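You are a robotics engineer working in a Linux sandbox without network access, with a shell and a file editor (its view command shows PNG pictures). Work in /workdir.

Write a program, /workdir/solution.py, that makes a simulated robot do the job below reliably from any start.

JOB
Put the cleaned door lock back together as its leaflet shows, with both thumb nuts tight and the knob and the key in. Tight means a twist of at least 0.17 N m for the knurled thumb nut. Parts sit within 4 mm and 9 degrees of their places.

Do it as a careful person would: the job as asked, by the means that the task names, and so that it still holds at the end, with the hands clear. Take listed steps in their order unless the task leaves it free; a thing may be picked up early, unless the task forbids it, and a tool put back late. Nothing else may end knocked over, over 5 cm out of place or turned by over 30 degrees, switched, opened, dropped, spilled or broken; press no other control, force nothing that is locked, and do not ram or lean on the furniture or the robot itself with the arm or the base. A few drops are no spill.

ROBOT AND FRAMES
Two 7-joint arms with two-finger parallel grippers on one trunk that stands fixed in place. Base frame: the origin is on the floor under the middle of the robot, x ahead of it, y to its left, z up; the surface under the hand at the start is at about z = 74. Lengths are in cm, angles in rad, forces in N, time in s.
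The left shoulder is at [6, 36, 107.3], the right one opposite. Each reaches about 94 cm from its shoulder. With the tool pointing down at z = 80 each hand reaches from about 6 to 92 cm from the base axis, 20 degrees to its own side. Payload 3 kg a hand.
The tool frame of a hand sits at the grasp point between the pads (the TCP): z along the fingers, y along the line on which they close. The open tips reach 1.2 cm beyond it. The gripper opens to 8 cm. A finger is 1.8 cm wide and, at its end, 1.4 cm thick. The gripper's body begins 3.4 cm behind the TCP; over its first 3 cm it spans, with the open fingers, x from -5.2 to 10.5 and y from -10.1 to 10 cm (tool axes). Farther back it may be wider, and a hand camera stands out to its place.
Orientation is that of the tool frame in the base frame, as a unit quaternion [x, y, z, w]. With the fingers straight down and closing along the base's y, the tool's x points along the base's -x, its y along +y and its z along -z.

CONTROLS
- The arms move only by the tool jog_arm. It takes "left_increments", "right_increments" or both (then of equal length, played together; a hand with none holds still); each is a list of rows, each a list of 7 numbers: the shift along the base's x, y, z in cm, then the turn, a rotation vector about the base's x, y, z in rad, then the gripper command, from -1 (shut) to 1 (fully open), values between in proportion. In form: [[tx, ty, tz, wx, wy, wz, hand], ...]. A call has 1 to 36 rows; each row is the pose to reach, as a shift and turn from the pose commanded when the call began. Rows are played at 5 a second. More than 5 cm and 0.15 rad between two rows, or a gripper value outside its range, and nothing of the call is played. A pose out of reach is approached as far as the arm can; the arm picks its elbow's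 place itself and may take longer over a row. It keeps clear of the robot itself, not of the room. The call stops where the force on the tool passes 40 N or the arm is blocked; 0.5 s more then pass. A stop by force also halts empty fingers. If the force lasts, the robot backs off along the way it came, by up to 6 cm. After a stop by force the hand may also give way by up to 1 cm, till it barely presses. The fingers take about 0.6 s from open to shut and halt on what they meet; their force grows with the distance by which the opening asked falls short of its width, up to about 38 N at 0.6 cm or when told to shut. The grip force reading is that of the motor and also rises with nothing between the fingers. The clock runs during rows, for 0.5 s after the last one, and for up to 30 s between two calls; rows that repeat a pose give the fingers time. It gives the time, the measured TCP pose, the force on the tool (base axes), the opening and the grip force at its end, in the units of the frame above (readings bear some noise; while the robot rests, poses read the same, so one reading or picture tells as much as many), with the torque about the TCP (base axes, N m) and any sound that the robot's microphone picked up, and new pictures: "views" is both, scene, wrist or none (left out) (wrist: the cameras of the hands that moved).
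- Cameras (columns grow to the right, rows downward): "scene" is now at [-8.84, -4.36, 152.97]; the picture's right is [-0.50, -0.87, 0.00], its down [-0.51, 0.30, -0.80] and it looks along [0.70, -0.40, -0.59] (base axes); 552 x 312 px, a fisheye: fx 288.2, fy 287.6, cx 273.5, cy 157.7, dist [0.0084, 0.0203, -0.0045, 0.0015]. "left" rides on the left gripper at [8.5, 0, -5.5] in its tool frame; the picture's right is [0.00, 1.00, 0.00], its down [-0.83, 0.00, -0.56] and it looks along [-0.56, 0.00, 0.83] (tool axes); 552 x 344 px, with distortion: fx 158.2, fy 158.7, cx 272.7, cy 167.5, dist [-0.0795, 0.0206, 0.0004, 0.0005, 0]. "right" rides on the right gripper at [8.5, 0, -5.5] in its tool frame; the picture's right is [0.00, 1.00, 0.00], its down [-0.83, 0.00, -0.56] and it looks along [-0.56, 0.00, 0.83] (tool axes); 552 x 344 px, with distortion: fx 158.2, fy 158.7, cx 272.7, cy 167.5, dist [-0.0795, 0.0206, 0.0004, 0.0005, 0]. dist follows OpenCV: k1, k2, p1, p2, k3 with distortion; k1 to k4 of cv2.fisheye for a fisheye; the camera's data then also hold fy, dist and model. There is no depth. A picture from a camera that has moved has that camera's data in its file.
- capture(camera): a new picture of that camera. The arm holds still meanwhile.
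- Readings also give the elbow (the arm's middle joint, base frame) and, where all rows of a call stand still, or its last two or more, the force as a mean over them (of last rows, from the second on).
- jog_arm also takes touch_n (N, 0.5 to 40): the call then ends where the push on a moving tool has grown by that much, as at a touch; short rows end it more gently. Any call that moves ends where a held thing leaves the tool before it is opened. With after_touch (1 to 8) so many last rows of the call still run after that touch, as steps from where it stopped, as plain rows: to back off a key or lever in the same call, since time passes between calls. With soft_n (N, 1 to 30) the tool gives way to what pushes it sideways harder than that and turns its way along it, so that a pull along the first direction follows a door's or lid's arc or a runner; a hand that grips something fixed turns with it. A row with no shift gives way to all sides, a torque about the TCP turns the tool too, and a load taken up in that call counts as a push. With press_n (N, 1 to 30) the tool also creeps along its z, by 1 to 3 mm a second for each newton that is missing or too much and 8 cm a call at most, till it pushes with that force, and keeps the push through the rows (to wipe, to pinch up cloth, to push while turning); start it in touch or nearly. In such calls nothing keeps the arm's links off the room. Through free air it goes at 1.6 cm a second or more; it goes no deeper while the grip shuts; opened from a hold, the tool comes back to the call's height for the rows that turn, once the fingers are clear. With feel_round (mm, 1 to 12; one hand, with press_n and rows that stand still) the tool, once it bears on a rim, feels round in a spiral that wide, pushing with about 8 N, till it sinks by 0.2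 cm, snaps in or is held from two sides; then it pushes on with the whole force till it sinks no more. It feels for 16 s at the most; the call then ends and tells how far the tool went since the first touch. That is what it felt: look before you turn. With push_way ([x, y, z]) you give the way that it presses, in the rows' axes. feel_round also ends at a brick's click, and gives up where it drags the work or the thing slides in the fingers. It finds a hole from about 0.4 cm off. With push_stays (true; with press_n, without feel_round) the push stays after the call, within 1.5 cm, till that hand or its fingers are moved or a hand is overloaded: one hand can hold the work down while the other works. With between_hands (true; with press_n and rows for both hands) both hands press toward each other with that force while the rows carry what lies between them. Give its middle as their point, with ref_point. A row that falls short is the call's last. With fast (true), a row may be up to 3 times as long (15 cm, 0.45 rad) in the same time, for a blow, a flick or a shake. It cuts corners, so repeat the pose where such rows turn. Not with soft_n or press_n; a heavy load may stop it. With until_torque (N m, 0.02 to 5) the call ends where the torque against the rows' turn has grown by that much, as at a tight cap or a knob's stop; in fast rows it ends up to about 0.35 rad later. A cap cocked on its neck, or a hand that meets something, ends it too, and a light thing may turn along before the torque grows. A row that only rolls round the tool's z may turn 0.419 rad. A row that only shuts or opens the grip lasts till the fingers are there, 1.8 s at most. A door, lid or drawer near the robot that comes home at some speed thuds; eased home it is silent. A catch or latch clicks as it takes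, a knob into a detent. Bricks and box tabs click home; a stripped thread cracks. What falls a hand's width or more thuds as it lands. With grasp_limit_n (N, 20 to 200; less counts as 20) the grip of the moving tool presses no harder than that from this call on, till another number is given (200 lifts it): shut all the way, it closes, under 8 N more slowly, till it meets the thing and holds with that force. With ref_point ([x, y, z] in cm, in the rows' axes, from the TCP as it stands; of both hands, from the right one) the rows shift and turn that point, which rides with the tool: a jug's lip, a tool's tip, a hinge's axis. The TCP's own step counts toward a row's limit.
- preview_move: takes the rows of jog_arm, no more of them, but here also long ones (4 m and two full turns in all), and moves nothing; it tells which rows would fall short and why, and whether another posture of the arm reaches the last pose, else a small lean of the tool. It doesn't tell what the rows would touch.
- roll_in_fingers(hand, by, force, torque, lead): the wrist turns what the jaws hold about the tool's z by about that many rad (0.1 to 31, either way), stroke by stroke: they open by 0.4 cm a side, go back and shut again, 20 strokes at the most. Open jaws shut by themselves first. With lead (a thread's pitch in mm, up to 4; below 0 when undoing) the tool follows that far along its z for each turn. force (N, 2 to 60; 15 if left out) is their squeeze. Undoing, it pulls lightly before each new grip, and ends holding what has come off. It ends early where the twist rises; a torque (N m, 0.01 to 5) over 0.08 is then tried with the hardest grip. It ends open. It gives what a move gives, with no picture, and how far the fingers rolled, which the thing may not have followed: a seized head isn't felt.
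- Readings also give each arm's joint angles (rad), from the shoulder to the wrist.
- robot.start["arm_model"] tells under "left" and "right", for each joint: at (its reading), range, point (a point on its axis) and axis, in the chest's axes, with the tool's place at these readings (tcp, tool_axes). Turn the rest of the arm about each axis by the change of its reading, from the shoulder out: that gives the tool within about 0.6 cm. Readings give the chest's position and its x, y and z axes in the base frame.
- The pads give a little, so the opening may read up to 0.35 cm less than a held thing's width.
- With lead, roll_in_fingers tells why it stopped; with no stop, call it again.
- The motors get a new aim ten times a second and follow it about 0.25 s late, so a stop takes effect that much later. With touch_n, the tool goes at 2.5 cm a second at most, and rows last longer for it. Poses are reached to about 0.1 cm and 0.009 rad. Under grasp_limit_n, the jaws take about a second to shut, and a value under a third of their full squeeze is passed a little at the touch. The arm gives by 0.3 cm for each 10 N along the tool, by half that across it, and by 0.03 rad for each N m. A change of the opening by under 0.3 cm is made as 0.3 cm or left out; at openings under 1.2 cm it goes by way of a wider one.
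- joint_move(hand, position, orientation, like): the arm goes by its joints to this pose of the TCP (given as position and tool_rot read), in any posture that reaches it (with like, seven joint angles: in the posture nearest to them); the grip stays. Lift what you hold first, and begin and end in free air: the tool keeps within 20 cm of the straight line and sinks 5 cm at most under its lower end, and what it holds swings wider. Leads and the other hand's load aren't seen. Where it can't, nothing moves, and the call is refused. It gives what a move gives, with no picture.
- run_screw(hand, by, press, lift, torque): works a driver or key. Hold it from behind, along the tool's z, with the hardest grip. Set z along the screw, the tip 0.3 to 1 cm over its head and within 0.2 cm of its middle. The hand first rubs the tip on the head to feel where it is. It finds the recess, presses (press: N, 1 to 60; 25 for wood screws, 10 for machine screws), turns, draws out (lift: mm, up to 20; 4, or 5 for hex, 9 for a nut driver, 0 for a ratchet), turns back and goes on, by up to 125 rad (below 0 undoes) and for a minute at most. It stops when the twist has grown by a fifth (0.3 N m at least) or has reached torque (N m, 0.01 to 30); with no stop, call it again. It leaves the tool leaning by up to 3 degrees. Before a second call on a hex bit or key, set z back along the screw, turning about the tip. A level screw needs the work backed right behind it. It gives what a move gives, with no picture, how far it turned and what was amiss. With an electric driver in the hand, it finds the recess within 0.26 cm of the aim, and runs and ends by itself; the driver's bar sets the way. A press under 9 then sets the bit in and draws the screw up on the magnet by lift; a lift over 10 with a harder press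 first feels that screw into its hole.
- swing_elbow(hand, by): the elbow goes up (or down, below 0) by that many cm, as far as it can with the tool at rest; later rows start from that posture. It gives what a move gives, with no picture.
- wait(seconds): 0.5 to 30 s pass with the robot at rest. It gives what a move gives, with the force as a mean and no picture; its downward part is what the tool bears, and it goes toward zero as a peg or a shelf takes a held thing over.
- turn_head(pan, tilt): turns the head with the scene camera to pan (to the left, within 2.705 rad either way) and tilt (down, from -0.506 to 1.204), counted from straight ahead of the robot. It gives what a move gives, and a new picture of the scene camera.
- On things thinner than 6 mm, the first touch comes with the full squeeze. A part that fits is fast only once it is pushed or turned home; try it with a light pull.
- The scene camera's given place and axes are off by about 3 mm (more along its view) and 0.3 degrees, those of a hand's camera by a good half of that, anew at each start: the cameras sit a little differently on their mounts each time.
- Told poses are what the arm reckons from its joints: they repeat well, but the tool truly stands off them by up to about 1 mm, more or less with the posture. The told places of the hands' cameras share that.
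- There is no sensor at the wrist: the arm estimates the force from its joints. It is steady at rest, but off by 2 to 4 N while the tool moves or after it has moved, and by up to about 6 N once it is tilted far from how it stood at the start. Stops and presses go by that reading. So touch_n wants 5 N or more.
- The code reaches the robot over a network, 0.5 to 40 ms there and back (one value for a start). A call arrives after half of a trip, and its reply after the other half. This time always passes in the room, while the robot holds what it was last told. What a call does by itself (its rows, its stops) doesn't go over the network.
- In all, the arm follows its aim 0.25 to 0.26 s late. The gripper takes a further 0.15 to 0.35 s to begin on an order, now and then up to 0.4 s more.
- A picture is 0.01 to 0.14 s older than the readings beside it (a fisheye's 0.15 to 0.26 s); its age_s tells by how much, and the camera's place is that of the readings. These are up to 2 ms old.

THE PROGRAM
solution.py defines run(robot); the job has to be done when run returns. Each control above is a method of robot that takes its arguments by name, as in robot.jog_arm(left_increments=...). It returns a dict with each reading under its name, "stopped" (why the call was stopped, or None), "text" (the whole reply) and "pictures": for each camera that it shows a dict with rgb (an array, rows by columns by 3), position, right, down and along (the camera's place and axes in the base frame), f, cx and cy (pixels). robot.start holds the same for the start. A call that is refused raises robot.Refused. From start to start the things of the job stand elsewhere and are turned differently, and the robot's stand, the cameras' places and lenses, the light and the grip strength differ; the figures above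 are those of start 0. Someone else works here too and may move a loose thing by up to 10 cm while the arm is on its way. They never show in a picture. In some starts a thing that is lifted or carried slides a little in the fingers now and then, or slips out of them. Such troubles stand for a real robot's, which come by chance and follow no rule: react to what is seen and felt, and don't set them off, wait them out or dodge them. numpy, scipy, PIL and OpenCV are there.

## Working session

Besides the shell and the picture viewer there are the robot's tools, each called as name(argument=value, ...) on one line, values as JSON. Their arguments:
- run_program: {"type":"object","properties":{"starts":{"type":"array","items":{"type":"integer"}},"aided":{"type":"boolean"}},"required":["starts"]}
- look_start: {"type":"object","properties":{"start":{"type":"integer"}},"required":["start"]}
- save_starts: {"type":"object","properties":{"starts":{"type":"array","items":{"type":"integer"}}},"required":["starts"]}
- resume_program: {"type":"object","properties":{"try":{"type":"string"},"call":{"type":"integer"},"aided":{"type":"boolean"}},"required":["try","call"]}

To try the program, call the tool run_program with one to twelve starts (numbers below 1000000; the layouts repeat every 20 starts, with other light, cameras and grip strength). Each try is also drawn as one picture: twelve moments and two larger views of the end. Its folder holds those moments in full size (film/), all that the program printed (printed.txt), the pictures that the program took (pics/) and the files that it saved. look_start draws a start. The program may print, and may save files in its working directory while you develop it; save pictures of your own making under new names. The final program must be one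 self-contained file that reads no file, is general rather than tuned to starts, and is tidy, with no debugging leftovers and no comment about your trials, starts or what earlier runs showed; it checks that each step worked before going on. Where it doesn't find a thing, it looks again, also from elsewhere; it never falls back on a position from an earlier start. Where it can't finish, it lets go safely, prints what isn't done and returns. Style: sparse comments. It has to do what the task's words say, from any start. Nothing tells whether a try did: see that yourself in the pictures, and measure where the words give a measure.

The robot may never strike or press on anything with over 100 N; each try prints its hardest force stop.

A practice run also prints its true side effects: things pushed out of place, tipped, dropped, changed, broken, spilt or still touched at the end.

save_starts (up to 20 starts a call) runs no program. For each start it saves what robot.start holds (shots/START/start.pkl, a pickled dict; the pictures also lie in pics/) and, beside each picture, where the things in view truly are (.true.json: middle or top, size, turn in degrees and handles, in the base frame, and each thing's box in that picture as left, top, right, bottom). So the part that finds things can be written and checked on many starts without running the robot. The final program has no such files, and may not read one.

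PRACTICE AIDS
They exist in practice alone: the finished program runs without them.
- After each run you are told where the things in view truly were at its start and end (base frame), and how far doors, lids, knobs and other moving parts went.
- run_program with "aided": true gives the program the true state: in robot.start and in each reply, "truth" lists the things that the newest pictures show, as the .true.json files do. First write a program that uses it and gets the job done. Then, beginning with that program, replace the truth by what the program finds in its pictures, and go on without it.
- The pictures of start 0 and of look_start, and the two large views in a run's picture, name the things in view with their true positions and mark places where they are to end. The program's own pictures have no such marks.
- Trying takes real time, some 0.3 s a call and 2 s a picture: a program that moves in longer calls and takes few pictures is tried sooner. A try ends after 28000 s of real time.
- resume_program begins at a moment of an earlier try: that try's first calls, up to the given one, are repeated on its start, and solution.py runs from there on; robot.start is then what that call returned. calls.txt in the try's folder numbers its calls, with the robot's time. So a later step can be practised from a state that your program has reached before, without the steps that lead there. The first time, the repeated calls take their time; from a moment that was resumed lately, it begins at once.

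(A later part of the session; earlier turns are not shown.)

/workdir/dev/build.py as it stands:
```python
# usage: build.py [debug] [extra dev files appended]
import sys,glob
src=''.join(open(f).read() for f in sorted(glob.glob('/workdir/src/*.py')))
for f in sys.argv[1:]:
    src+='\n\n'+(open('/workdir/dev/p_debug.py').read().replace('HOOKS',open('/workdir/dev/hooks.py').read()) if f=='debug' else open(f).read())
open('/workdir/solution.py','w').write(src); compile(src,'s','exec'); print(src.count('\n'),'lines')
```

```bash
cd /workdir; cat src/e_parts.py src/f_scene.py
```

```text
def spins(axis, count, about=(0, 0, 0)):
    return [twisted(HOME, np.r_[0, 0, 0, axis * 2 * np.pi * i / count], np.array(about)) for i in range(count)]


def grips_at(points, closings, approaches, widths, depths, costs, aside=0.0, askew=np.eye(3)):
    """Ways to hold a part: the tool's pose in the part's frame as it comes and as it holds, the width and a cost.

    depths tell how far the points lie beyond the TCP; askew is a turn of the tool that shutting the jaws takes out.
    """
    grips = np.recarray(len(closings), [("tool", float, (4, 4)), ("holding", float, (4, 4)), ("width", float), ("cost", float)])
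    axes = np.stack([np.cross(closings, approaches), closings, approaches], -1)
    offsets = np.outer(aside, X) - np.outer(depths, Z)
    for poses, turned in ((grips.holding, axes), (grips.tool, axes @ askew)):
        poses[:] = HOME
        poses[:, :3, :3], poses[:, :3, 3] = turned, points + (turned @ offsets[..., None])[..., 0]
    grips.width, grips.cost = widths, costs
    return grips


def from_above(point, closing, width, depth, pitches=(0,), turns=2, cost=0.0):
    closings = np.repeat([spin[:3, :3] @ closing for spin in spins(Z, turns)], len(pitches), 0)
    pitches = np.tile(rad(pitches), turns)
    approaches = Rotation.from_rotvec(closings * pitches[:, None]).apply(-Z)
    return grips_at(point, closings, approaches, width, depth, cost + 4 * np.abs(pitches))


def pinches(points, closings, width, cost=0.0):
    return [(np.array(point, float), closing, width, cost) for point in points for closing in closings]


def around(axis, start):
    return [turn(axis * rad(by)) @ start for by in range(0, 180, 10)]


class Part:
    """A loose part. place is where it belongs and entry the height of its underside when it starts to go in.

    grips are fit for putting it in, and holds are lines through it at whose ends it may be pinched to move it about.
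    alike are the turns that leave it the same, stand is a pose that the board offers it, and least is the merit
    that a sighting of it must have.
    """

    def __init__(self, name, shape, material, place, entry, grips, holds=(), alike=(HOME,), stand=None, least=0.68):
        self.name, self.shape, self.material, self.place, self.entry = name, shape, material, frame(place), entry
        self.grips, self.holds, self.alike = np.hstack(grips).view(np.recarray), holds, alike
        self.stand = None if stand is None else frame(stand)
        self.tall, self.least = bool(shape.high[2] > 3), least
        self.pose, self.merit, self.not_at = None, 0.0, []
        self.sure = self.astray = self.fitted = False

    def carrying(self, rng, count=40000):
        """Many grips from above on the part as it lies, some shallow, off the middle or askew."""
        points, closings, widths, costs = (np.array(column) for column in zip(*self.holds))
        up = self.pose[2, :3]
        odds = np.maximum(0.8 - np.abs(closings @ up), 1e-6) ** 2
        chosen = rng.choice(len(odds), count, p=odds / odds.sum())
        closings = closings[chosen] * rng.choice([-1, 1], (count, 1))
        pitches = rng.uniform(-1, 1, (count, 1)) * rng.choice([0.2, 0.95], (count, 1))
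        approaches = Rotation.from_rotvec(closings * pitches).apply(unit(closings * (closings @ up)[:, None] - up + 1e-9))
        depths = rng.uniform(0.3, 1.05, count)
        aside, roll, yaw = (rng.uniform(-1, 1, (count, 3)) * (rng.random((count, 3)) < 0.5) * [0.6, 0.4, 0.25]).T
        costs = (costs[chosen] + 2 * np.maximum(0, depths - 0.6) + 6 * np.maximum(0, depths - 0.9)
                 + 2 * np.abs(aside) + 4 * np.abs(roll) + 5 * np.abs(yaw))
        askew = Rotation.from_rotvec(np.outer(roll, X) + np.outer(yaw, Z)).as_matrix()
        return grips_at(points[chosen], closings, approaches, widths[chosen], depths, costs, aside, askew)

    def allows(self, grip, opening):
        """Whether the hand keeps clear of the part, both open and, but for the pads, shut."""
        for tool, width in ((grip.tool, opening - 0.25), (grip.holding, grip.width + 0.24)):
            points, boxes = apply(inv(tool), self.shape.skin)[:, None], hand_boxes(width)
            if np.any(np.all((points > boxes[:, 0]) & (points < boxes[:, 1]), 2)):
                return False
        return True

    @property
    def centre(self):
        return apply(self.pose, self.shape.centre)

    def on_stand(self, pose):
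        return (self.stand is not None and np.linalg.norm((pose - self.stand)[:3, 3]) < 0.6
                and self.nearest(pose, self.stand)[:3, :3].trace() > 2.9)

    def righted(self, pose):
        return max((pose @ turned for turned in self.alike), key=lambda other: round(other[2, 2], 3))

    def nearest(self, pose, to):
        """Of the poses that look like this one, that which is least turned from another."""
        return max((pose @ turned for turned in self.alike), key=lambda other: np.sum(other[:3, :3] * to[:3, :3]))

    def apart(self, a, b):
        probes = self.shape.probes[0][:16] + self.shape.centre
        return np.linalg.norm(apply(self.nearest(a, b), probes) - apply(b, probes), axis=1).max()


def lock_parts():
    """The parts, in the leaflet's order."""
    slants = (0, 12, -12, 24, -24, 36, -36, 48, -48, 60, -60)
    lever = dict(grips=[from_above(point, closing, width, depth, cost=cost + extra)
                        for point, closing, width, cost in (((-1.2, 0, 0.17), Y, 2.56, 0), ((0, 0, 0.17), X, 5.76, 1))
                        for depth, extra in ((0.95, 0), (1.1, 0.7))],
                 holds=pinches([(-2, 0, 0.22), (-1.2, 0, 0.22), (-0.2, 0, 0.22), (-1.2, 0, 0.13)], [Y], 2.56)
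                 + pinches([(0, 0, 0.22), (0, 0, 0.13)], [X], 5.76, 0.5),
                 alike=spins(X, 2, LEVER.centre))
    # The cover hangs level only if the jaws shut along the line from its boss to its middle.
    balanced = [(np.array([*HUB, 0.9]), turn(Z * rad(by)) @ unit(np.array([*HUB, 0])), 2.78, abs(by) / 10)
                for by in (0, 10, -10, 20, -20)]
    nut = dict(grips=[from_above((0, 0, 0.87), Y, 2.38, 0.6, turns=24)], alike=spins(Z, 24),
               holds=pinches([(0, 0, 0.75), (0, 0, 1.0)], around(Z, X), 2.38)
               + pinches([(0, 0, 0.65), *[(*(0.5 * way[:2] * s), 0.65) for way in (X, Y) for s in (1, -1)]], [Z], 1.3, 1))
    return [
        Part("dead bolt", DEAD_BOLT, "blue", (-3.67, -1.6, SEAT), RIM, [from_above((-4.95, 0, 0.85), Y, 2.56, 0.6)],
             pinches([(x, 0, z) for x in (-4.8, -3.8, -2.8) for z in (0.5, 1.1)], [Y], 2.56)
             + pinches([(-1, 0, 0.2), (0.3, 0, 0.2)], [Y], 2.2, 1)
             + pinches([(-3.85, y, 1.15) for y in (-0.7, 0, 0.7)], [X], 3.3, 1)
             + pinches([(-3.4, y, 0.77) for y in (-0.7, 0, 0.7)], [Z], 1.55, 1)),
        Part("brass lever", LEVER, "brass", (-1.28, -1.6, 0.8), 1.75, stand=(*BRASS_REST, 1), **lever),
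        Part("copper lever", LEVER, "copper", (-1.28, -1.6, 1.17), 1.75, stand=(*COPPER_REST, 1), **lever),
        Part("latch", LATCH, "brass", (-2.54, 2.4, SEAT), RIM, [from_above((0.1, 0, 0.7), Y, 0.8, 0.85)],
             pinches([(x, 0, z) for x in (-2, -0.7, 0.5) for z in (0.35, 0.7)], [Y], 0.8)
             + pinches([(-4.2, 0, 0.5), (-4.2, 0, 1.1)], [Y], 1.76, 1.5) + pinches([(2.3, 0, 0.45)], [Y], 4.04, 1)
             + pinches([(4.07, y, z) for y in (-1.6, 1.6) for z in (0.3, 0.55)], [X], 4.61, 1)
             + pinches([(-0.8, 0, 0.53)], [Z], 1.07, 1)),
        Part("follower", FOLLOWER, "brass", (*HUB, SEAT), 1.25, [from_above((0, 0, 1.32), Y, 1.64, 0.93, turns=24)],
             pinches([(0, 0, 0.25), (0, 0, 0.8), (0, 0, 1.32)], around(Z, X), 1.64)
             + 4 * pinches([(0, 0, 0.7)], [Y], 2.7, 0.5)
             + 2 * pinches([(x, y, 0.79) for x in (-0.35, 0.35) for y in (-0.35, 0.35)], [Z], 1.58, 0.5), spins(Z, 2)),
        Part("spring", SPRING, "steel", (5.5, 2.4, SEAT), 1.25, [from_above((0, 0, 0.6), Y, 1.16, 0.9)],
             pinches([(x, 0, 0.6) for x in (-0.8, 0, 0.8)], around(X, Y), 1.16) + 5 * pinches([(0, 0, 0.6)], [X], 3.0, 1.5),
             [a @ b for a in spins(X, 72, SPRING.centre) for b in spins(Z, 2)], least=0.5),
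        Part("cover", COVER, "black", (0, 0, 2.08), STUD_TOP,
             [from_above(point, closing, width, 0.66, cost=cost) for point, closing, width, cost in balanced], balanced, stand=(*COVER_REST, 1)),
        Part("first nut", NUT, "steel", (*STUDS[0], 2.36), STUD_TOP, **nut),
        Part("second nut", NUT, "steel", (*STUDS[1], 2.36), STUD_TOP, **nut),
        Part("key", KEY, "steel", (*KEYHOLE, SEAT), 2.35,
             [from_above((0, 0, 5.6), Y, 0.44, 0.35, slants), from_above((0, 0, 5.6), X, 2.4, 0.7, slants, cost=2)],
             3 * pinches([(0, 0, 5.6)], [X], 2.4) + 3 * pinches([(0, 0, 5.6)], [Y], 0.44)
             + pinches([(0, 0, 3.4), (0, 0, 2.3)], around(Z, X)[::3], 0.56, 1),
             stand=(*KEY_HOLDER, 0), least=0.5),
        Part("knob", KNOB, "brass", (*HUB, 0.85), 3.4, [from_above((0, 0, 4.95), Y, 4.4, 0.34, slants, turns=24)],
             pinches([(0, 0, 4.95)], around(Z, X), 4.4), spins(Z, 4), (*KNOB_HOLDER, 0.3), least=0.6)]


class Heights:
    """How high things stand over each spot of the table."""

    CELL, LOW, SIZE = 0.1, np.array([-52, -36]), (1040, 760)

    def __init__(self, values=None):
        self.values = np.full(self.SIZE, TABLE, np.float32) if values is None else values
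        self.widened = {}

    @classmethod
    def cells(cls, points):
        cells = np.rint((points[..., :2] - cls.LOW) / cls.CELL).astype(int)
        return tuple(np.clip(cells[..., i], 0, cls.SIZE[i] - 1) for i in (0, 1))

    def adding(self, things):
        values = self.values.copy()
        for shape, pose in things:
            points = apply(pose, shape.shell)
            np.maximum.at(values, self.cells(points), np.float32(points[:, 2]))
        return Heights(values)

    def at(self, points, margin=0.0):
        if margin not in self.widened:
            size = 2 * round(margin / self.CELL) + 1
            self.widened[margin] = cv2.dilate(self.values, cv2.getStructuringElement(cv2.MORPH_ELLIPSE, (size, size)))
        return self.widened[margin][self.cells(points)]

    def gap(self, points, margin=0.0):
        return (points[:, 2] - self.at(points, margin)).min()

    def gaps(self, piece, tools, openings, margin):
        points = hand_points()[piece]
        spread, wide, clear = (0, 0.25 + 2 * margin, 0.15 + margin) if piece == "body" else (0.5, margin, 0.05)
        local = points + spread * np.reshape(openings, (-1, 1, 1)) * np.sign(points) * Y
        placed = local @ tools[:, :3, :3].transpose(0, 2, 1) + tools[:, None, :3, 3]
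        return (placed[..., 2] - self.at(placed, wide)).min(1) - clear

    def room(self, tool, opening, margin, fingers=True):
        """How far the hand could come down before it is too near to something."""
        return min(self.gaps(piece, tool[None], opening, margin)[0] for piece in (hand_points() if fingers else ["body"]))

    def fits(self, tools, openings, margin):
        """At which of many poses the hand has room."""
        free = np.ones(len(tools), bool)
        for piece in hand_points():
            free[free] = self.gaps(piece, tools[free], openings[free], margin) > 0
        return free


class Scene:
    """What lies where, in the board's frame. lock is the pose of the case, which stands loose."""

    def __init__(self):
        self.parts, self.lock = lock_parts(), HOME
        self.bare = Heights()
        corners = Heights.cells(np.array([BOARD.low, BOARD.high]))
        self.bare.values[tuple(slice(low, high + 1) for low, high in corners)] = 0
        self.mark_surroundings(np.zeros(Heights.SIZE, bool))

    @property
    def loose(self):
        return [part for part in self.parts if not part.fitted]

    def named(self, name):
        return next(part for part in self.parts if part.name == name)

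    def place(self, part):
        return self.lock @ part.place

    def things(self, *but):
        return [(CASE, self.lock)] + [(p.shape, p.pose) for p in self.parts if p.pose is not None and p not in but]

    def blockers(self, *but):
        return self.things(*but) + [(HOLDERS, HOME), (BOARD, HOME)]

    def heights(self, *but, hopeful=False):
        return (self.low_sided if hopeful else self.fixed).adding(self.things(*but))

    def move_lock(self, lock):
        for part in self.parts:
            if part.fitted:
                part.pose = lock @ inv(self.lock) @ part.pose
        self.lock = lock

    def mark_surroundings(self, around):
        """Things behind the board count as leaning back like the leaflet; those beside it as high or, in hope, as low."""
        depth = cv2.distanceTransform(np.uint8(around), cv2.DIST_L2, 3) * Heights.CELL
        x, y = np.meshgrid(*[low + Heights.CELL * np.arange(size) for low, size in zip(Heights.LOW, Heights.SIZE)],
                           indexing="ij")
        behind = (y > BOARD.high[1]) & (np.abs(x) < BOARD.high[0] + 1)
        self.around = around
        self.fixed, self.low_sided = (
            Heights(np.float32(np.where(around, np.where(behind, TABLE + 2.1 * depth, beside), self.bare.values)))
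            .adding([(HOLDERS, HOME)]) for beside in (7.5, 2.0))

    def map_surroundings(self, views, cell=0.4):
        """Marks where large things cover the table beside and behind the board."""
        high = Heights.LOW + Heights.CELL * np.array(Heights.SIZE)
        hull = Hull(views, "table", np.r_[Heights.LOW, TABLE], np.r_[high, TABLE + 0.1], cell)
        x, y = hull.grid[:, :, 0, 0], hull.grid[:, :, 0, 1]
        covered = (hull.values[..., 0] < 0.03) & (y > BOARD.low[1] - 1)
        covered &= (np.abs(x) > BOARD.high[0] + 0.8) | (y > BOARD.high[1] + 0.8)
        covered = ndimage.binary_closing(np.pad(covered, 12, "edge"), np.ones((4, 4)))
        covered = ndimage.binary_opening(covered, np.ones((12, 12)))[12:-12, 12:-12]
        self.mark_surroundings(cv2.resize(np.uint8(covered), Heights.SIZE[::-1], interpolation=cv2.INTER_NEAREST) > 0)

    def hull(self, part, views, low, high, cell, astray=False):
        """Where the part's material shows, known things aside. A part astray may lie in or on other things."""
        top = 4.0 + 3.4 * part.tall + 1.5 * astray
        hull = Hull(views, part.material, np.r_[low, TABLE], np.r_[high, top], cell, None if astray else part.shape)
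        if astray:
            known = Heights().adding(self.things(part, *[p for p in self.parts if p.material != part.material])[1:])
            hull.values[hull.grid[..., 2] < known.at(hull.grid, 0.2)] = 0
        else:
            hull.values[Heights().adding(self.things(part)).at(hull.grid, 0.5) > TABLE + 0.01] = 0
        return hull

    def locate(self, part, views, hull, allowed, blockers, guesses=(), count=300, astray=False):
        """The pose that explains the views best, and how well."""
        shape, rng, effort = part.shape, np.random.default_rng(0), 3 if astray else 1

        def refined(pose, play=FREE):
            centre = apply(pose, shape.centre)
            seeing = [view for view in views if sample(view.unblocked, view.project(centre[None]))[0] > 0.5]
            seeing = sorted(seeing, key=lambda view: np.linalg.norm(view.eye - centre))[:6 if astray else 4]
            near = [(other, at) for other, at in blockers
                    if np.linalg.norm(apply(at, other.centre) - centre) < other.radius + shape.radius + 6]
            pose, support = fit(shape, pose, seeing, play, others=near, reaches=(5, 3.5, 2.5, 1.5, 1.5))
            pose, centre = part.righted(pose), apply(pose, shape.centre)
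            sunk = max(0, -self.bare.gap(apply(pose, shape.skin)) - 0.15)
            colour = hull.match(shape, pose[None, :3, :3], centre[None])[0]
            return pose, support + 0.5 * colour + 0.15 * part.on_stand(pose) - sunk - ~allowed(centre)

        guesses = [pose for pose in (*guesses, part.stand) if pose is not None and allowed(apply(pose, shape.centre))]
        for pose in hull.search(shape, self.bare.at, allowed, count * effort, (0, 0.4, 1, 2.3) if astray else (0, 0, 1)):
            if len(guesses) < 9 * effort and all(part.apart(pose, other) > 0.6 for other in guesses):
                guesses.append(pose)
        best = max(map(refined, guesses), key=SCORE)
        for _ in range(6 * effort):
            twist = rng.normal(size=6) * np.repeat([0.25, min(0.3, 0.4 / shape.radius)], 3)
            best = max(best, refined(twisted(best[0], twist, apply(best[0], shape.centre))), key=SCORE)
        if angle(best[0][:3, 2], Z) < rad(14):
            level = twisted(best[0], np.r_[0, 0, 0, rotvec(aligning(best[0][:3, 2], Z))], apply(best[0], shape.centre))
            level = refined(level, UPRIGHT)
            ground = part.stand[2, 3] if part.on_stand(level[0]) else self.bare.at(apply(level[0], shape.skin)).max()
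            if abs(level[0][2, 3] - ground) < 0.25:
                level = refined(shifted(level[0], Z * (ground - level[0][2, 3])), LEVEL)[0], level[1]
            best = level if level[1] > best[1] - 0.05 else best
        return best

    def survey(self, views, parts, sought=None):
        """Finds the parts anew in views of the whole board: large ones first, and of the small ones that sought."""
        for part in parts:
            part.pose, part.sure = None, False
        for part in sorted(parts, key=lambda p: (p.stand is None, -max(p.shape.radius, 2), p is not sought, -p.least)):
            def allowed(points):
                free = ~self.around[Heights.cells(points)] & (self.bare.at(points, 9.0) > TABLE / 2)
                for spot in part.not_at:
                    free &= np.linalg.norm(points[..., :2] - spot[:2], axis=-1) > 1.5
                return free

            hull = self.hull(part, views, BOARD.low[:2] - 11, BOARD.high[:2] + 11, 0.3)
            part.pose, part.merit = self.locate(part, views, hull, allowed, self.blockers(part), count=800)

    def inspect(self, part, views, astray=False):
        """The pose of a part near where it is thought to be, and how well that explains the views."""
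        spot, reach = part.centre[:2], 7 if astray else 3

        def allowed(points):
            return np.linalg.norm(points[..., :2] - spot, axis=-1) < reach

        span = part.shape.radius + reach
        evidence = views, self.hull(part, views, spot - span, spot + span, 0.2, astray), allowed, self.blockers(part)
        pose, merit = self.locate(part, *evidence, [part.pose], astray=astray)
        if part.shape is SPRING and not astray and self.locate(self.named("first nut"), *evidence)[1] > merit:
            return pose, 0.0
        return pose, merit

    def gone(self, part, views):
        """Whether the views should show the part where it is thought to be, and don't."""
        points = part.shape.probes[0] + part.shape.centre
        points, shares = apply(part.pose, points[part.shape.paints(points)]), []
        for view in views:
            seen = view.sees(points, self.blockers())
            if seen.sum() >= 15 and np.linalg.norm(view.eye - part.centre) < 28:
                shares.append(sample(view.colours[part.material], view.project(points[seen])).mean())
        return bool(shares) and max(shares) < 0.12

    def track_lock(self, views, guesses):
        """Follows the case to the best fit from the guesses, if that is good; tells how good."""
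        def refined(guess):
            others = [(p.shape, guess @ inv(self.lock) @ p.pose if p.fitted else p.pose) for p in self.parts if p.pose is not None]
            return fit(CASE, guess, views, LEVEL, others=others, reaches=(5, 3, 2, 1.5))

        best = max(map(refined, guesses), key=SCORE)
        lock, support = max([best] + [refined(best[0] @ frame(0.35 * way)) for way in (X, -X, Y, -Y)], key=SCORE)
        if support > 0.3:
            self.move_lock(lock)
        return support

    def seating(self, part, views):
        """How a part lies at its place, how sure that is, and whether it sits there as it should."""
        place, others = self.place(part), self.blockers(part)
        level = fit(part.shape, place, views, LEVEL, others=others)
        free = max((fit(part.shape, guess, views, others=others) for guess in (part.pose, level[0])), key=SCORE)
        pose, support = level if level[1] > min(0.45, free[1] - 0.05) else free
        off = apply(pose, part.shape.centre) - apply(place, part.shape.centre)
        turned = np.linalg.norm(twist_between(place, part.nearest(pose, place))[3:])
        near = np.hypot(*off[:2]) < 0.24 and abs(off[2]) < 0.3 and turned < rad(7) + 0.05 * (part.shape.radius < 2)
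        return pose, support, support > 0.25 and near
```

```bash
cd /workdir; cat src/f_t_planner.py; python dev/build.py debug; cat dev/mon.sh; (nohup bash dev/mon.sh >/dev/null 2>&1 &) ; sleep 1; tail -2 tmp/mon.txt; free -m; nproc
```

```text
@dataclass
class Move:
    """Take the part, which lies at pose, with this arm, grip and opening, and bring it to goal (None: into the lock)."""
    part: Part
    arm: Arm
    pose: np.ndarray
    grip: np.record
    opening: float
    cost: float
    goal: np.ndarray = None


class Planner:
    """Chooses the next move for a part: straight in, else to where it can be gripped better, else a part in its way."""

    TIGHTNESS = ((0, 0.9, 0.5), (0.5, 0.5, 0.3), (1.8, 0.25, 0.1))

    def __init__(self, scene, right, left):
        self.scene, self.right, self.left = scene, right, left
        self.rng, self.doubts = np.random.default_rng(0), {}

    def distrust(self, move):
        """Makes moves like one that failed less welcome."""
        self.doubts.setdefault(move.part, []).append(move.pose @ move.grip.tool)

    @staticmethod
    def reaches(arm, tool):
        return all(arm.posture(pose) is not None for pose in (tool, shifted(tool, 3 * Z), tool @ frame(-2.2 * Z)))

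    def picks(self, part, poses, grips, heights, arm):
        """The ways to take a part, which lies at any of the poses, the best first."""
        tools = (np.array(poses)[:, None] @ grips.tool).reshape(-1, 4, 4)
        lean = np.arccos(-np.clip(tools[:, 2, 2], -1, 1))
        costs = np.tile(grips.cost, len(poses)) + 2 * lean
        for failed in self.doubts.get(part, ()):
            costs += 2 * np.exp(-np.sum((tools - failed) ** 2, (1, 2)))
        index = np.flatnonzero(lean < rad(55))
        index, (extra, slack, margin) = np.tile(index, 3), np.repeat(self.TIGHTNESS, len(index), 0).T
        costs, openings = costs[index] + extra, np.clip(grips.width[index % len(grips)] + 2 * slack, 1.3, 8)
        order = np.argsort(costs, kind="stable")
        for some in np.split(order, range(200, len(order), 1000)):
            for back, wide in itertools.product((0, 1, 2.2), np.unique(margin)):
                free = margin[some] != wide
                free[~free] = heights.fits(tools[index[some[~free]]] @ frame(-back * Z), openings[some[~free]], wide)
                some = some[free]
            for k in some:
                pose, grip = poses[index[k] // len(grips)], grips[index[k] % len(grips)]
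                if part.allows(grip, openings[k]) and self.reaches(arm, tools[index[k]]):
                    yield Move(part, arm, pose, grip, openings[k], costs[k])

    def entries(self, part, place, heights, arm):
        """The grips with which the part can be set in at a place; those with room for the fingers, if there are any."""
        grips = part.grips[[heights.room(place @ grip.tool, 0, 0.2, fingers=False) > 0
                            and self.reaches(arm, place @ grip.tool) for grip in part.grips]]
        for margin, sunk in ((0.3, 0), (0.1, 0), (0, 0.25))[0 if len(part.grips) > 10 else 2:]:
            roomy = heights.fits(frame(sunk * Z) @ place @ grips.tool, np.maximum(1.5, grips.width + 0.5), margin)
            if roomy.any():
                return grips[roomy]
        return grips

    def set_downs(self, part, heights, away_from=()):
        """Upright poses on free spots of the board, the most open first."""
        def distance(blocked):
            return cv2.distanceTransform(np.uint8(~blocked), cv2.DIST_L2, 5) * Heights.CELL

        grid = np.stack(np.meshgrid(np.arange(-24, 25, 3.0), np.arange(-17, 12, 3.0), [0]), -1).reshape(-1, 3)
        free, low = (distance(blocked)[Heights.cells(grid)] for blocked in (np.abs(heights.values) > 0.1, heights.values > 4))
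        merit = np.minimum(free, 5) + 0.3 * np.minimum(low, 12) - 0.03 * np.linalg.norm(grid - part.centre, axis=1)
        for point in away_from:
            merit -= np.maximum(0, 14 - np.linalg.norm((grid - point)[:, :2], axis=1))
        poses = [frame(grid[i] - turn(Z * yaw) @ part.shape.centre * [1, 1, 0], turn(Z * yaw))
                 for i in np.argsort(-merit)[:10] for yaw in rad(self.rng.permutation(12) * 30)]
        footprints = [apply(pose, part.shape.skin) for pose in poses]
        return [pose for pose, points in zip(poses, footprints)
                if heights.at(points, 1.0).max() < 0.1 and heights.at(points).min() > -0.1]

    def overhangs(self, key, heights, count=100000):
        """Like set_downs, for a lying key whose bow is to jut over an edge, so that a leaning hand can take it."""
        resting = [(x, 0, z) for x in (-0.4, 0.4) for z in (0.2, 2.4, 4.4)] + [(-1, 0, 0.75)]
        jutting = [(x, 0, z) for x in (-1.4, 0, 1.4) for z in (5.1, 6.6)]
        spots = self.rng.uniform(BOARD.low, BOARD.high, (count, 3)) * [1, 1, 0]
        turns = Rotation.from_rotvec(Z * self.rng.uniform(0, 2 * np.pi, (count, 1))).as_matrix()
        under = heights.at(spots[:, None] + apply(self.laid(key, HOME, np.pi), resting + jutting) @ turns.transpose(0, 2, 1))
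        under, beyond = np.split(under, [len(resting)], 1)
        good = np.flatnonzero((np.ptp(under, axis=1) < 0.12) & (under[:, 0] - beyond.max(1) > 0.8))
        return [frame(spots[i] + Z * under[i, 0], turns[i]) for i in good[np.argsort(-under[good, 0].round())]]

    @staticmethod
    def laid(part, upright, tilt_left):
        """The part's pose over an upright one with so much of its present tilt left, just touching the ground."""
        righted = part.righted(part.pose)
        tilt = rotvec(aligning(Z, righted[:3, 2]))
        level = turn(-tilt) @ righted[:3, :3]
        axes = upright[:3, :3] @ level.T @ turn(unit(tilt) * min(tilt_left, np.linalg.norm(tilt))) @ level
        pose = frame(apply(upright, part.shape.centre) - axes @ part.shape.centre, axes) @ inv(righted) @ part.pose
        return shifted(pose, Z * (upright[2, 3] + 0.05 - apply(pose, part.shape.skin)[:, 2].min()))

    def staging(self, part, heights, goals, arm):
        """A move that lays the part down at one of the goals: upright if it can, on its side if it is upside down."""
        tilt = angle(part.righted(part.pose)[:3, 2], Z)
        levels = [(0, 0), (rad(12), 0.5), (rad(24), 1.5), (rad(32), 3)] * (not part.tall)
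        levels += [(rad(90), 3)] * bool(tilt > rad(120)) + [(tilt, 8)] * bool(tilt > rad(30))
        if not levels or not goals:
            return None
        grips = part.carrying(self.rng)
        tools = np.array([self.laid(part, HOME, tilt_left) for tilt_left, _ in levels])[:, None] @ grips.holding
        drops = np.maximum(0, 0.05 - lowest_of_hand(tools, grips.width + 1))
        extras = np.array(levels)[:, 1:] + 3 * drops + 99 * (drops > 0.4)
        grips.cost += extras.min(0)
        for move in itertools.islice(self.picks(part, [part.pose], grips[grips.cost < 99], heights, arm), 100):
            index = np.argmax(grips.cost == move.grip.cost)
            level = extras[:, index].argmin()
            for goal in goals:
                goal = shifted(self.laid(part, goal, levels[level][0]), Z * drops[level, index])
                tool = goal @ move.grip.holding
                if heights.room(tool, move.grip.width + 1, 0.3) > -0.1 and self.reaches(arm, tool):
                    return replace(move, goal=goal)
        return None

    def putting_down(self, part, in_hand, arm):
        """Where a held part can be laid down as it is."""
        heights = self.scene.heights(part)
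        for goal in self.set_downs(part, heights):
            goal = self.laid(part, goal, np.pi)
            if heights.room(goal @ inv(in_hand), arm.width + 1, 0.3) > -0.4 and self.reaches(arm, goal @ inv(in_hand)):
                return goal
        raise Trouble(f"there is no room to put the {part.name} down")

    def stowing(self, part, heights, arm):
        """A move that stands the key or the knob in its holder."""
        if not part.tall or part.on_stand(part.pose):
            return None
        grips = self.entries(part, part.stand, heights, arm)
        move = next(self.picks(part, [part.pose @ turned for turned in part.alike], grips, heights, arm), None)
        return move and replace(move, goal=part.stand)

    def fetching(self, part, ignored, hopeful):
        heights = self.scene.heights(part, *ignored, hopeful=hopeful)
        grips = self.entries(part, self.scene.place(part), heights, self.right)

        def direct(pose, turns):
            return next(self.picks(part, [pose @ turned for turned in turns], grips, heights, self.right), None)

        move = direct(part.pose, part.alike)
        if not len(grips) or move and move.cost < 3 + 3 * part.tall:
            return move
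        upright = [turned for turned in part.alike if turned[2, 2] > 0.999]

        def handy(goal):
            if part.tall and part.pose[2, 2] < -0.5:
                return True
            onward = direct(self.laid(part, goal, np.pi) if part.tall else goal, upright)
            return onward and onward.cost < (8.5 if part.shape is KEY else 6)

        @cache
        def goals():
            spots = self.overhangs(part, heights) if part.shape is KEY else self.set_downs(part, heights)
            return list(itertools.islice(filter(handy, spots[:300]), 30))

        for arm in (self.right, self.left):
            if not move or move.cost > 6:
                other = self.stowing(part, heights, arm) or self.staging(part, heights, goals(), arm)
                move = other if other and (not move or other.cost + 1 < move.cost) else move
        return move

    def clearing(self, other, part):
        heights = self.scene.heights(other)
        goals = self.set_downs(other, heights, [part.centre, self.scene.place(part)[:3, 3]])
        moves = (self.stowing(other, heights, arm) or self.staging(other, heights, goals, arm) for arm in (self.right, self.left))
        return next(filter(None, moves), None)

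    def next_move(self, part):
        near = [other for other in self.scene.loose if other is not part and other.pose is not None
                and min(np.linalg.norm(other.centre - at) for at in (part.centre, self.scene.place(part)[:3, 3]))
                < other.shape.radius + (12 if other.tall else 6)]
        for hopeful in (False, True):
            move = self.fetching(part, [], hopeful)
            if not move and near and self.fetching(part, near, hopeful):
                blocking = near
                for other in sorted(near, key=lambda other: (other.shape is not KEY, -np.linalg.norm(other.centre - part.centre))):
                    fewer = [one for one in blocking if one is not other]
                    blocking = fewer if fewer and self.fetching(part, fewer, hopeful) else blocking
                move = next(filter(None, (self.clearing(other, part) for other in blocking)), None)
            if move:
                return move
        raise Trouble(f"there is no room to take the {part.name}")
1883 lines
#!/bin/bash
while true; do echo "$(date +%T) $(free -m | awk '/Mem/{print $3}') $(ps -eo rss,pcpu,comm --sort=-rss | awk 'NR>1&&NR<9&&$1>60000{printf "%d/%d ",$1/1000,$2}')"; sleep 120; done
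bash: line 268: setsid: command not found
               total        used        free      shared  buff/cache   available
Mem:            3984         306        3745          13         112        3677
Swap:              0           0           0
2
```

```bash
cd /workdir; (nohup bash dev/mon.sh >tmp/mon.txt 2>&1 &) ; sleep 2; cat tmp/mon.txt
```

```text
01:17:40 295 
```

run_program(starts=[45,48,51,41,53,57], aided=true)

```text
start 45: the program ran to its end; ended at 1599 s after 975 calls; force stops 0; side effects: none; picture: runs/015_start45/film.png
truly, at the start (base frame, cm): brass latch bolt middle [39.6, 18.1, 75.7], turned 92.0 degrees; brass follower middle [35.1, -34.7, 74.8], turned -161.0 degrees; coil spring middle [40.2, -3.8, 75.5], turned -175.0 degrees; blued dead bolt middle [32.7, 4.0, 75.7], turned 131.0 degrees; brass lever middle [42.0, -21.5, 76.1], turned -90.0 degrees; copper lever middle [36.0, -21.5, 76.1], turned -90.0 degrees; black lock cover middle [54.5, 11.5, 76.6], turned -90.0 degrees; brass door knob middle [58.7, -15.2, 78.1], turned -177.0 degrees; old door key middle [51.2, -29.1, 78.3], turned -90.0 degrees; knurled thumb nut middle [58.0, -27.3, 75.5], turned 103.0 degrees; knurled thumb nut middle [55.6, -31.7, 75.5], turned -148.0 degrees; black lock case middle [48.0, -6.5, 76.4], turned -90.0 degrees; pale plywood board middle [45.0, -6.5, 75.9], turned -90.0 degrees; folded grey t-shirt middle [55.6, -46.3, 77.1], turned -89.0 degrees; door lock leaflet middle [73.9, -6.3, 87.3], turned -91.0 degrees; folded grey t-shirt middle [55.4, -47.1, 75.0], turned -91.0 degrees
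truly, at the end (base frame, cm): brass latch bolt middle [51.5, -5.4, 76.1], turned -89.0 degrees; brass follower middle [51.5, -10.2, 76.1], turned -91.0 degrees; coil spring middle [37.4, -12.1, 75.5], turned -120.0 degrees; blued dead bolt middle [47.5, -4.3, 76.1], turned -90.0 degrees; brass lever middle [47.5, -6.7, 75.9], turned -88.0 degrees; copper lever middle [47.5, -6.7, 76.3], turned -89.0 degrees; black lock cover middle [54.6, 11.4, 76.6], turned -90.0 degrees; brass door knob middle [51.3, -21.3, 78.4], turned -89.0 degrees; old door key middle [51.3, -29.2, 78.3], turned -90.0 degrees; knurled thumb nut middle [58.1, -27.4, 75.5], turned 103.0 degrees; knurled thumb nut middle [55.7, -31.8, 75.5], turned -148.0 degrees; scrap tray middle [34.9, -43.3, 75.1], turned -90.0 degrees; folded grey t-shirt middle [55.6, -46.3, 77.1], turned -89.0 degrees; folded grey t-shirt middle [55.4, -47.1, 75.0], turned -91.0 degrees
the dead bolt isn't where it was
the spring doesn't go in
the spring has slid in the fingers
the spring has slid in the fingers
the spring has slid in the fingers
the spring has slid in the fingers
the spring has slid in the fingers
the spring has slid in the fingers
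the spring doesn't go in
the spring has slid in the fingers
the case isn't where it was
the spring has slid in the fingers
the spring doesn't go in
giving up on the spring
Not done: spring, cover, first nut, second nut, key, knob.

start 48: the program ran to its end; ended at 1453 s after 733 calls; force stops 0; side effects: none; picture: runs/015_start48/film.png
truly, at the start (base frame, cm): brass latch bolt middle [43.1, 14.2, 75.7], turned -110.0 degrees; brass follower middle [34.3, -31.8, 75.7], turned 70.0 degrees; coil spring middle [38.1, -2.9, 75.5], turned 138.0 degrees; blued dead bolt middle [33.0, 18.3, 75.7], turned 53.0 degrees; brass lever middle [42.0, -21.5, 76.1], turned -90.0 degrees; copper lever middle [36.0, -21.5, 76.1], turned -90.0 degrees; black lock cover middle [54.5, 11.5, 76.6], turned -90.0 degrees; brass door knob middle [64.6, -8.9, 75.5], turned -88.0 degrees; old door key middle [51.2, -29.1, 78.3], turned -90.0 degrees; knurled thumb nut middle [29.3, -9.8, 75.5], turned -131.0 degrees; knurled thumb nut middle [58.0, -4.6, 75.5], turned 71.0 degrees; door lock leaflet middle [78.5, -0.1, 87.3], turned -87.0 degrees; black lock case middle [48.0, -6.5, 76.4], turned -90.0 degrees; teal t-shirt middle [59.3, 36.3, 77.9], its own corners (two of the hem, then the upper outer ends) [[62.0, 32.1, 74.5], [58.3, 36.1, 74.5], [62.1, 47.8, 74.5], [62.9, 39.3, 74.5]], the middle of its top edge [61.4, 39.5, 80.2], 16% lying open; pale plywood board middle [45.0, -6.5, 75.9], turned -90.0 degrees; folded grey t-shirt middle [55.6, -46.3, 77.1], turned -89.0 degrees
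truly, at the end (base frame, cm): brass latch bolt middle [50.5, -4.4, 76.1], turned -91.0 degrees; coil spring middle [50.5, -12.4, 75.9], turned -90.0 degrees; blued dead bolt middle [46.6, -3.3, 76.1], turned -90.0 degrees; brass lever middle [46.6, -5.6, 75.9], turned -90.0 degrees; black lock cover middle [48.2, -6.9, 77.8], turned -90.0 degrees; brass door knob middle [50.5, -9.1, 79.0], turned 174.0 degrees; old door key middle [44.4, -5.5, 78.7], turned -90.0 degrees; knurled thumb nut middle [45.7, -12.3, 78.2], turned -35.0 degrees; knurled thumb nut middle [48.9, -1.9, 78.1], turned -25.0 degrees; scrap tray middle [34.9, -43.3, 75.1], turned -90.0 degrees; folded grey t-shirt middle [55.6, -46.3, 77.1], turned -89.0 degrees; folded grey t-shirt middle [55.4, -47.1, 75.0], turned -91.0 degrees
the spring isn't where it was
the spring has slid in the fingers
The lock is together.

start 51: the program ran to its end; ended at 2050 s after 1266 calls; force stops 1, the hardest at 40 N; side effects: none; picture: runs/015_start51/film.png
truly, at the start (base frame, cm): brass latch bolt middle [42.7, 8.9, 75.7], turned 124.0 degrees; brass follower middle [54.8, -19.5, 75.7], turned 4.0 degrees; coil spring middle [56.0, -11.6, 75.5], turned 72.0 degrees; blued dead bolt middle [32.4, 9.4, 75.7], turned -84.0 degrees; brass lever middle [42.0, -21.5, 76.1], turned -90.0 degrees; copper lever middle [36.0, -21.5, 76.1], turned -90.0 degrees; black lock cover middle [54.5, 11.5, 76.6], turned -90.0 degrees; brass door knob middle [27.8, -12.1, 77.2], turned -85.0 degrees; old door key middle [51.2, -29.1, 78.3], turned -90.0 degrees; knurled thumb nut middle [30.5, -6.3, 75.5], turned 123.0 degrees; knurled thumb nut middle [62.2, -19.4, 75.1], turned 101.0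 degrees; black lock case middle [48.0, -6.5, 76.4], turned -90.0 degrees; pale plywood board middle [45.0, -6.5, 75.9], turned -90.0 degrees; folded grey t-shirt middle [55.6, -46.3, 77.1], turned -89.0 degrees; folded grey t-shirt middle [55.4, -47.1, 75.0], turned -91.0 degrees; scrap tray middle [34.9, -43.3, 75.1], turned -90.0 degrees
truly, at the end (base frame, cm): brass latch bolt middle [50.8, -4.7, 76.1], turned -89.0 degrees; brass follower middle [50.9, -9.3, 76.1], turned -94.0 degrees; coil spring middle [50.9, -12.6, 75.9], turned 91.0 degrees; blued dead bolt middle [46.8, -3.5, 76.1], turned -89.0 degrees; brass lever middle [46.8, -5.9, 75.9], turned -89.0 degrees; copper lever middle [46.8, -5.9, 76.3], turned -89.0 degrees; black lock cover middle [48.5, -7.2, 77.7], turned -89.0 degrees; brass door knob middle [50.9, -9.3, 78.9], turned -4.0 degrees; old door key middle [44.6, -5.9, 78.7], turned -88.0 degrees; knurled thumb nut middle [49.0, -2.2, 77.9], turned 155.0 degrees; knurled thumb nut middle [46.1, -12.6, 77.9], turned -114.0 degrees; scrap tray middle [34.9, -43.3, 75.1], turned -90.0 degrees; folded grey t-shirt middle [55.6, -46.3, 77.1], turned -89.0 degrees; folded grey t-shirt middle [55.4, -47.1, 75.0], turned -91.0 degrees
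the knob doesn't go in
the knob doesn't go in
the knob doesn't go in
the knob doesn't go in
the knob doesn't go in
the knob doesn't go in
The lock is together.

start 41: the program ran to its end; ended at 1402 s after 652 calls; force stops 0; side effects: none; picture: runs/015_start41/film.png
truly, at the start (base frame, cm): brass latch bolt middle [62.2, -13.1, 75.5], turned 90.0 degrees; brass follower middle [39.0, 11.7, 75.7], turned 123.0 degrees; coil spring middle [55.3, -16.5, 75.5], turned -27.0 degrees; blued dead bolt middle [39.3, 20.6, 75.7], turned 143.0 degrees; brass lever middle [42.0, -21.5, 76.1], turned -90.0 degrees; copper lever middle [36.0, -21.5, 76.1], turned -90.0 degrees; black lock cover middle [54.5, 11.5, 76.6], turned -90.0 degrees; brass door knob middle [57.9, -28.3, 78.1], turned -20.0 degrees; old door key middle [51.2, -29.1, 78.3], turned -90.0 degrees; knurled thumb nut middle [34.1, -31.7, 75.5], turned -11.0 degrees; knurled thumb nut middle [56.7, -9.6, 75.5], turned -171.0 degrees; scrap tray middle [34.9, -43.3, 75.1], turned -90.0 degrees; folded grey t-shirt middle [55.6, -46.3, 77.1], turned -89.0 degrees; folded grey t-shirt middle [55.4, -47.1, 75.0], turned -91.0 degrees; black lock case middle [48.0, -6.5, 76.4], turned -90.0 degrees; pale plywood board middle [45.0, -6.5, 75.9], turned -90.0 degrees
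truly, at the end (base frame, cm): brass latch bolt middle [50.3, -4.3, 76.1], turned -90.0 degrees; brass follower middle [50.2, -9.1, 76.1], turned 85.0 degrees; blued dead bolt middle [46.3, -3.1, 76.1], turned -90.0 degrees; brass lever middle [46.2, -5.5, 75.9], turned -87.0 degrees; copper lever middle [46.2, -5.6, 76.3], turned -89.0 degrees; black lock cover middle [47.9, -6.8, 77.7], turned -90.0 degrees; brass door knob middle [50.3, -9.0, 78.9], turned 174.0 degrees; old door key middle [44.0, -5.4, 78.7], turned -92.0 degrees; knurled thumb nut middle [48.6, -1.8, 77.9], turned 62.0 degrees; knurled thumb nut middle [45.5, -12.2, 77.9], turned -75.0 degrees; scrap tray middle [34.9, -43.3, 75.1], turned -90.0 degrees; folded grey t-shirt middle [55.6, -46.3, 77.1], turned -89.0 degrees; folded grey t-shirt middle [55.4, -47.1, 75.0], turned -91.0 degrees
the first nut isn't where it was
The lock is together.

start 53: the program ran to its end; ended at 1362 s after 760 calls; force stops 0; side effects: none; picture: runs/015_start53/film.png
truly, at the start (base frame, cm): brass latch bolt middle [42.6, 10.6, 75.7], turned 73.0 degrees; brass follower middle [39.3, -11.2, 75.7], turned 45.0 degrees; coil spring middle [51.7, 20.9, 74.6], turned 7.0 degrees; blued dead bolt middle [34.5, 9.2, 75.7], turned -90.0 degrees; brass lever middle [42.0, -21.5, 76.1], turned -90.0 degrees; copper lever middle [36.0, -21.5, 76.1], turned -90.0 degrees; black lock cover middle [54.5, 11.5, 76.6], turned -90.0 degrees; brass door knob middle [60.4, -18.0, 78.1], turned -169.0 degrees; old door key middle [51.3, -29.1, 78.3], turned -90.0 degrees; knurled thumb nut middle [33.9, -0.3, 75.5], turned -58.0 degrees; knurled thumb nut middle [29.7, -22.6, 75.5],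 turned -171.0 degrees; folded grey t-shirt middle [55.6, -46.3, 77.1], turned -89.0 degrees; door lock leaflet middle [79.3, 0.3, 87.3], turned -92.0 degrees; folded grey t-shirt middle [55.4, -47.1, 75.0], turned -91.0 degrees; teal t-shirt middle [59.3, 36.3, 77.9], its own corners (two of the hem, then the upper outer ends) [[62.0, 32.1, 74.5], [58.3, 36.1, 74.5], [62.1, 47.8, 74.5], [62.9, 39.3, 74.5]], the middle of its top edge [61.4, 39.5, 80.2], 16% lying open; black lock case middle [48.0, -6.5, 76.4], turned -90.0 degrees
truly, at the end (base frame, cm): coil spring middle [50.5, -12.6, 75.9], turned -90.0 degrees; blued dead bolt middle [46.4, -3.4, 76.1], turned -89.0 degrees; black lock cover middle [48.0, -7.1, 77.7], turned -89.0 degrees; brass door knob middle [60.4, -18.0, 78.1], turned -169.0 degrees; knurled thumb nut middle [48.7, -2.1, 77.9], turned 66.0 degrees; knurled thumb nut middle [29.7, -22.6, 75.5], turned -171.0 degrees; scrap tray middle [34.9, -43.3, 75.1], turned -90.0 degrees; pale plywood board middle [45.0, -6.5, 75.9], turned -90.0 degrees; black lock case middle [48.0, -7.1, 76.4], turned -89.0 degrees; folded grey t-shirt middle [55.6, -46.3, 77.1], turned -89.0 degrees
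the right arm was stopped on its way: stopped in row 9 (right hand): the held thing left the tool
the fingers didn't get down to the spring
the left arm was stopped: stopped (left hand): the arm was blocked; the commanded pose is now the measured one
the left arm was stopped: stopped (left hand): the arm was blocked; the commanded pose is now the measured one
the fingers didn't get down to the spring
the left arm was stopped: stopped (left hand): the arm was blocked; the commanded pose is now the measured one
the left arm was stopped: stopped (left hand): the arm was blocked; the commanded pose is now the measured one
the cover doesn't go in
the cover doesn't go in
"{self.side}_increments": rows}, **options))
                      ~~~~~~~~~~~~~~~~~~^^^^^^^^^^^^^^^^^^^^^^^^^^^^^^^^^^^^^^^^^^^^^^^^
  File "solution.py", line 1797, in call
    _ST['n']+=1; t0=time.time(); o=f(**kw); _ST['real'][k]=_ST['real'].get(k,0)+time.time()-t0; _ST['t']=o.get('time_s',_ST['t'])
                                   ~^^^^^^
           ~~~~~~~~~~~~^^
Refused: row 1 steps farther than a row can; nothing moved

start 57: the program ran to its end; ended at 1885 s after 1001 calls; force stops 0; side effects: none; picture: runs/015_start57/film.png
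truly, at the start (base frame, cm): brass latch bolt middle [36.3, 12.4, 75.7], turned -149.0 degrees; brass follower middle [28.8, -9.2, 75.7], turned -167.0 degrees; coil spring middle [59.3, -14.1, 75.5], turned 71.0 degrees; blued dead bolt middle [34.2, -1.0, 75.7], turned 12.0 degrees; brass lever middle [42.0, -21.5, 76.1], turned -90.0 degrees; copper lever middle [36.0, -21.5, 76.1], turned -90.0 degrees; black lock cover middle [54.5, 11.5, 76.6], turned -90.0 degrees; brass door knob middle [57.0, -24.7, 78.1], turned 116.0 degrees; old door key middle [51.2, -29.1, 78.3], turned -90.0 degrees; knurled thumb nut middle [35.4, -14.3, 75.5], turned -18.0 degrees; knurled thumb nut middle [27.3, 4.4, 75.2], turned 88.0 degrees; folded grey t-shirt middle [55.6, -46.3, 77.1], turned -89.0 degrees; teal t-shirt middle [59.3, 36.3, 77.9], its own corners (two of the hem, then the upper outer ends) [[62.0, 32.1, 74.5], [58.3, 36.1, 74.5], [62.1, 47.7, 74.5], [62.9, 39.3, 74.5]], the middle of its top edge [61.4, 39.5, 80.2], 16% lying open; folded grey t-shirt middle [55.4, -47.1, 75.0], turned -91.0 degrees; white wash basket middle [58.5, 37.5, 77.7], turned -90.0 degrees; black lock case middle [48.0, -6.5, 76.4], turned -90.0 degrees
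truly, at the end (base frame, cm): brass latch bolt middle [50.6, -4.4, 76.1], turned -88.0 degrees; brass follower middle [50.7, -9.1, 76.1], turned 99.0 degrees; coil spring middle [50.8, -12.3, 75.9], turned -88.0 degrees; blued dead bolt middle [46.5, -3.4, 76.1], turned -88.0 degrees; brass lever middle [46.6, -5.8, 75.9], turned -88.0 degrees; copper lever middle [46.6, -5.8, 76.3], turned -88.0 degrees; black lock cover middle [48.2, -7.1, 77.7], turned -88.0 degrees; brass door knob middle [50.7, -9.1, 78.9], turned -83.0 degrees; old door key middle [44.4, -5.8, 78.7], turned -88.0 degrees; knurled thumb nut middle [48.7, -2.0, 77.9], turned 96.0 degrees; knurled thumb nut middle [46.0, -12.5, 77.9], turned 174.0 degrees; scrap tray middle [34.9, -43.3, 75.1], turned -90.0 degrees; folded grey t-shirt middle [55.6, -46.3, 77.1], turned -89.0 degrees; folded grey t-shirt middle [55.4, -47.1, 75.0], turned -91.0 degrees
the right arm was stopped on its way: stopped in row 15 (right hand): the held thing left the tool
the latch isn't where it was
the spring has slid in the fingers
the second nut has slid in the fingers
the key doesn't go in
the key has slid in the fingers
the knob doesn't go in
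The lock is together.
```

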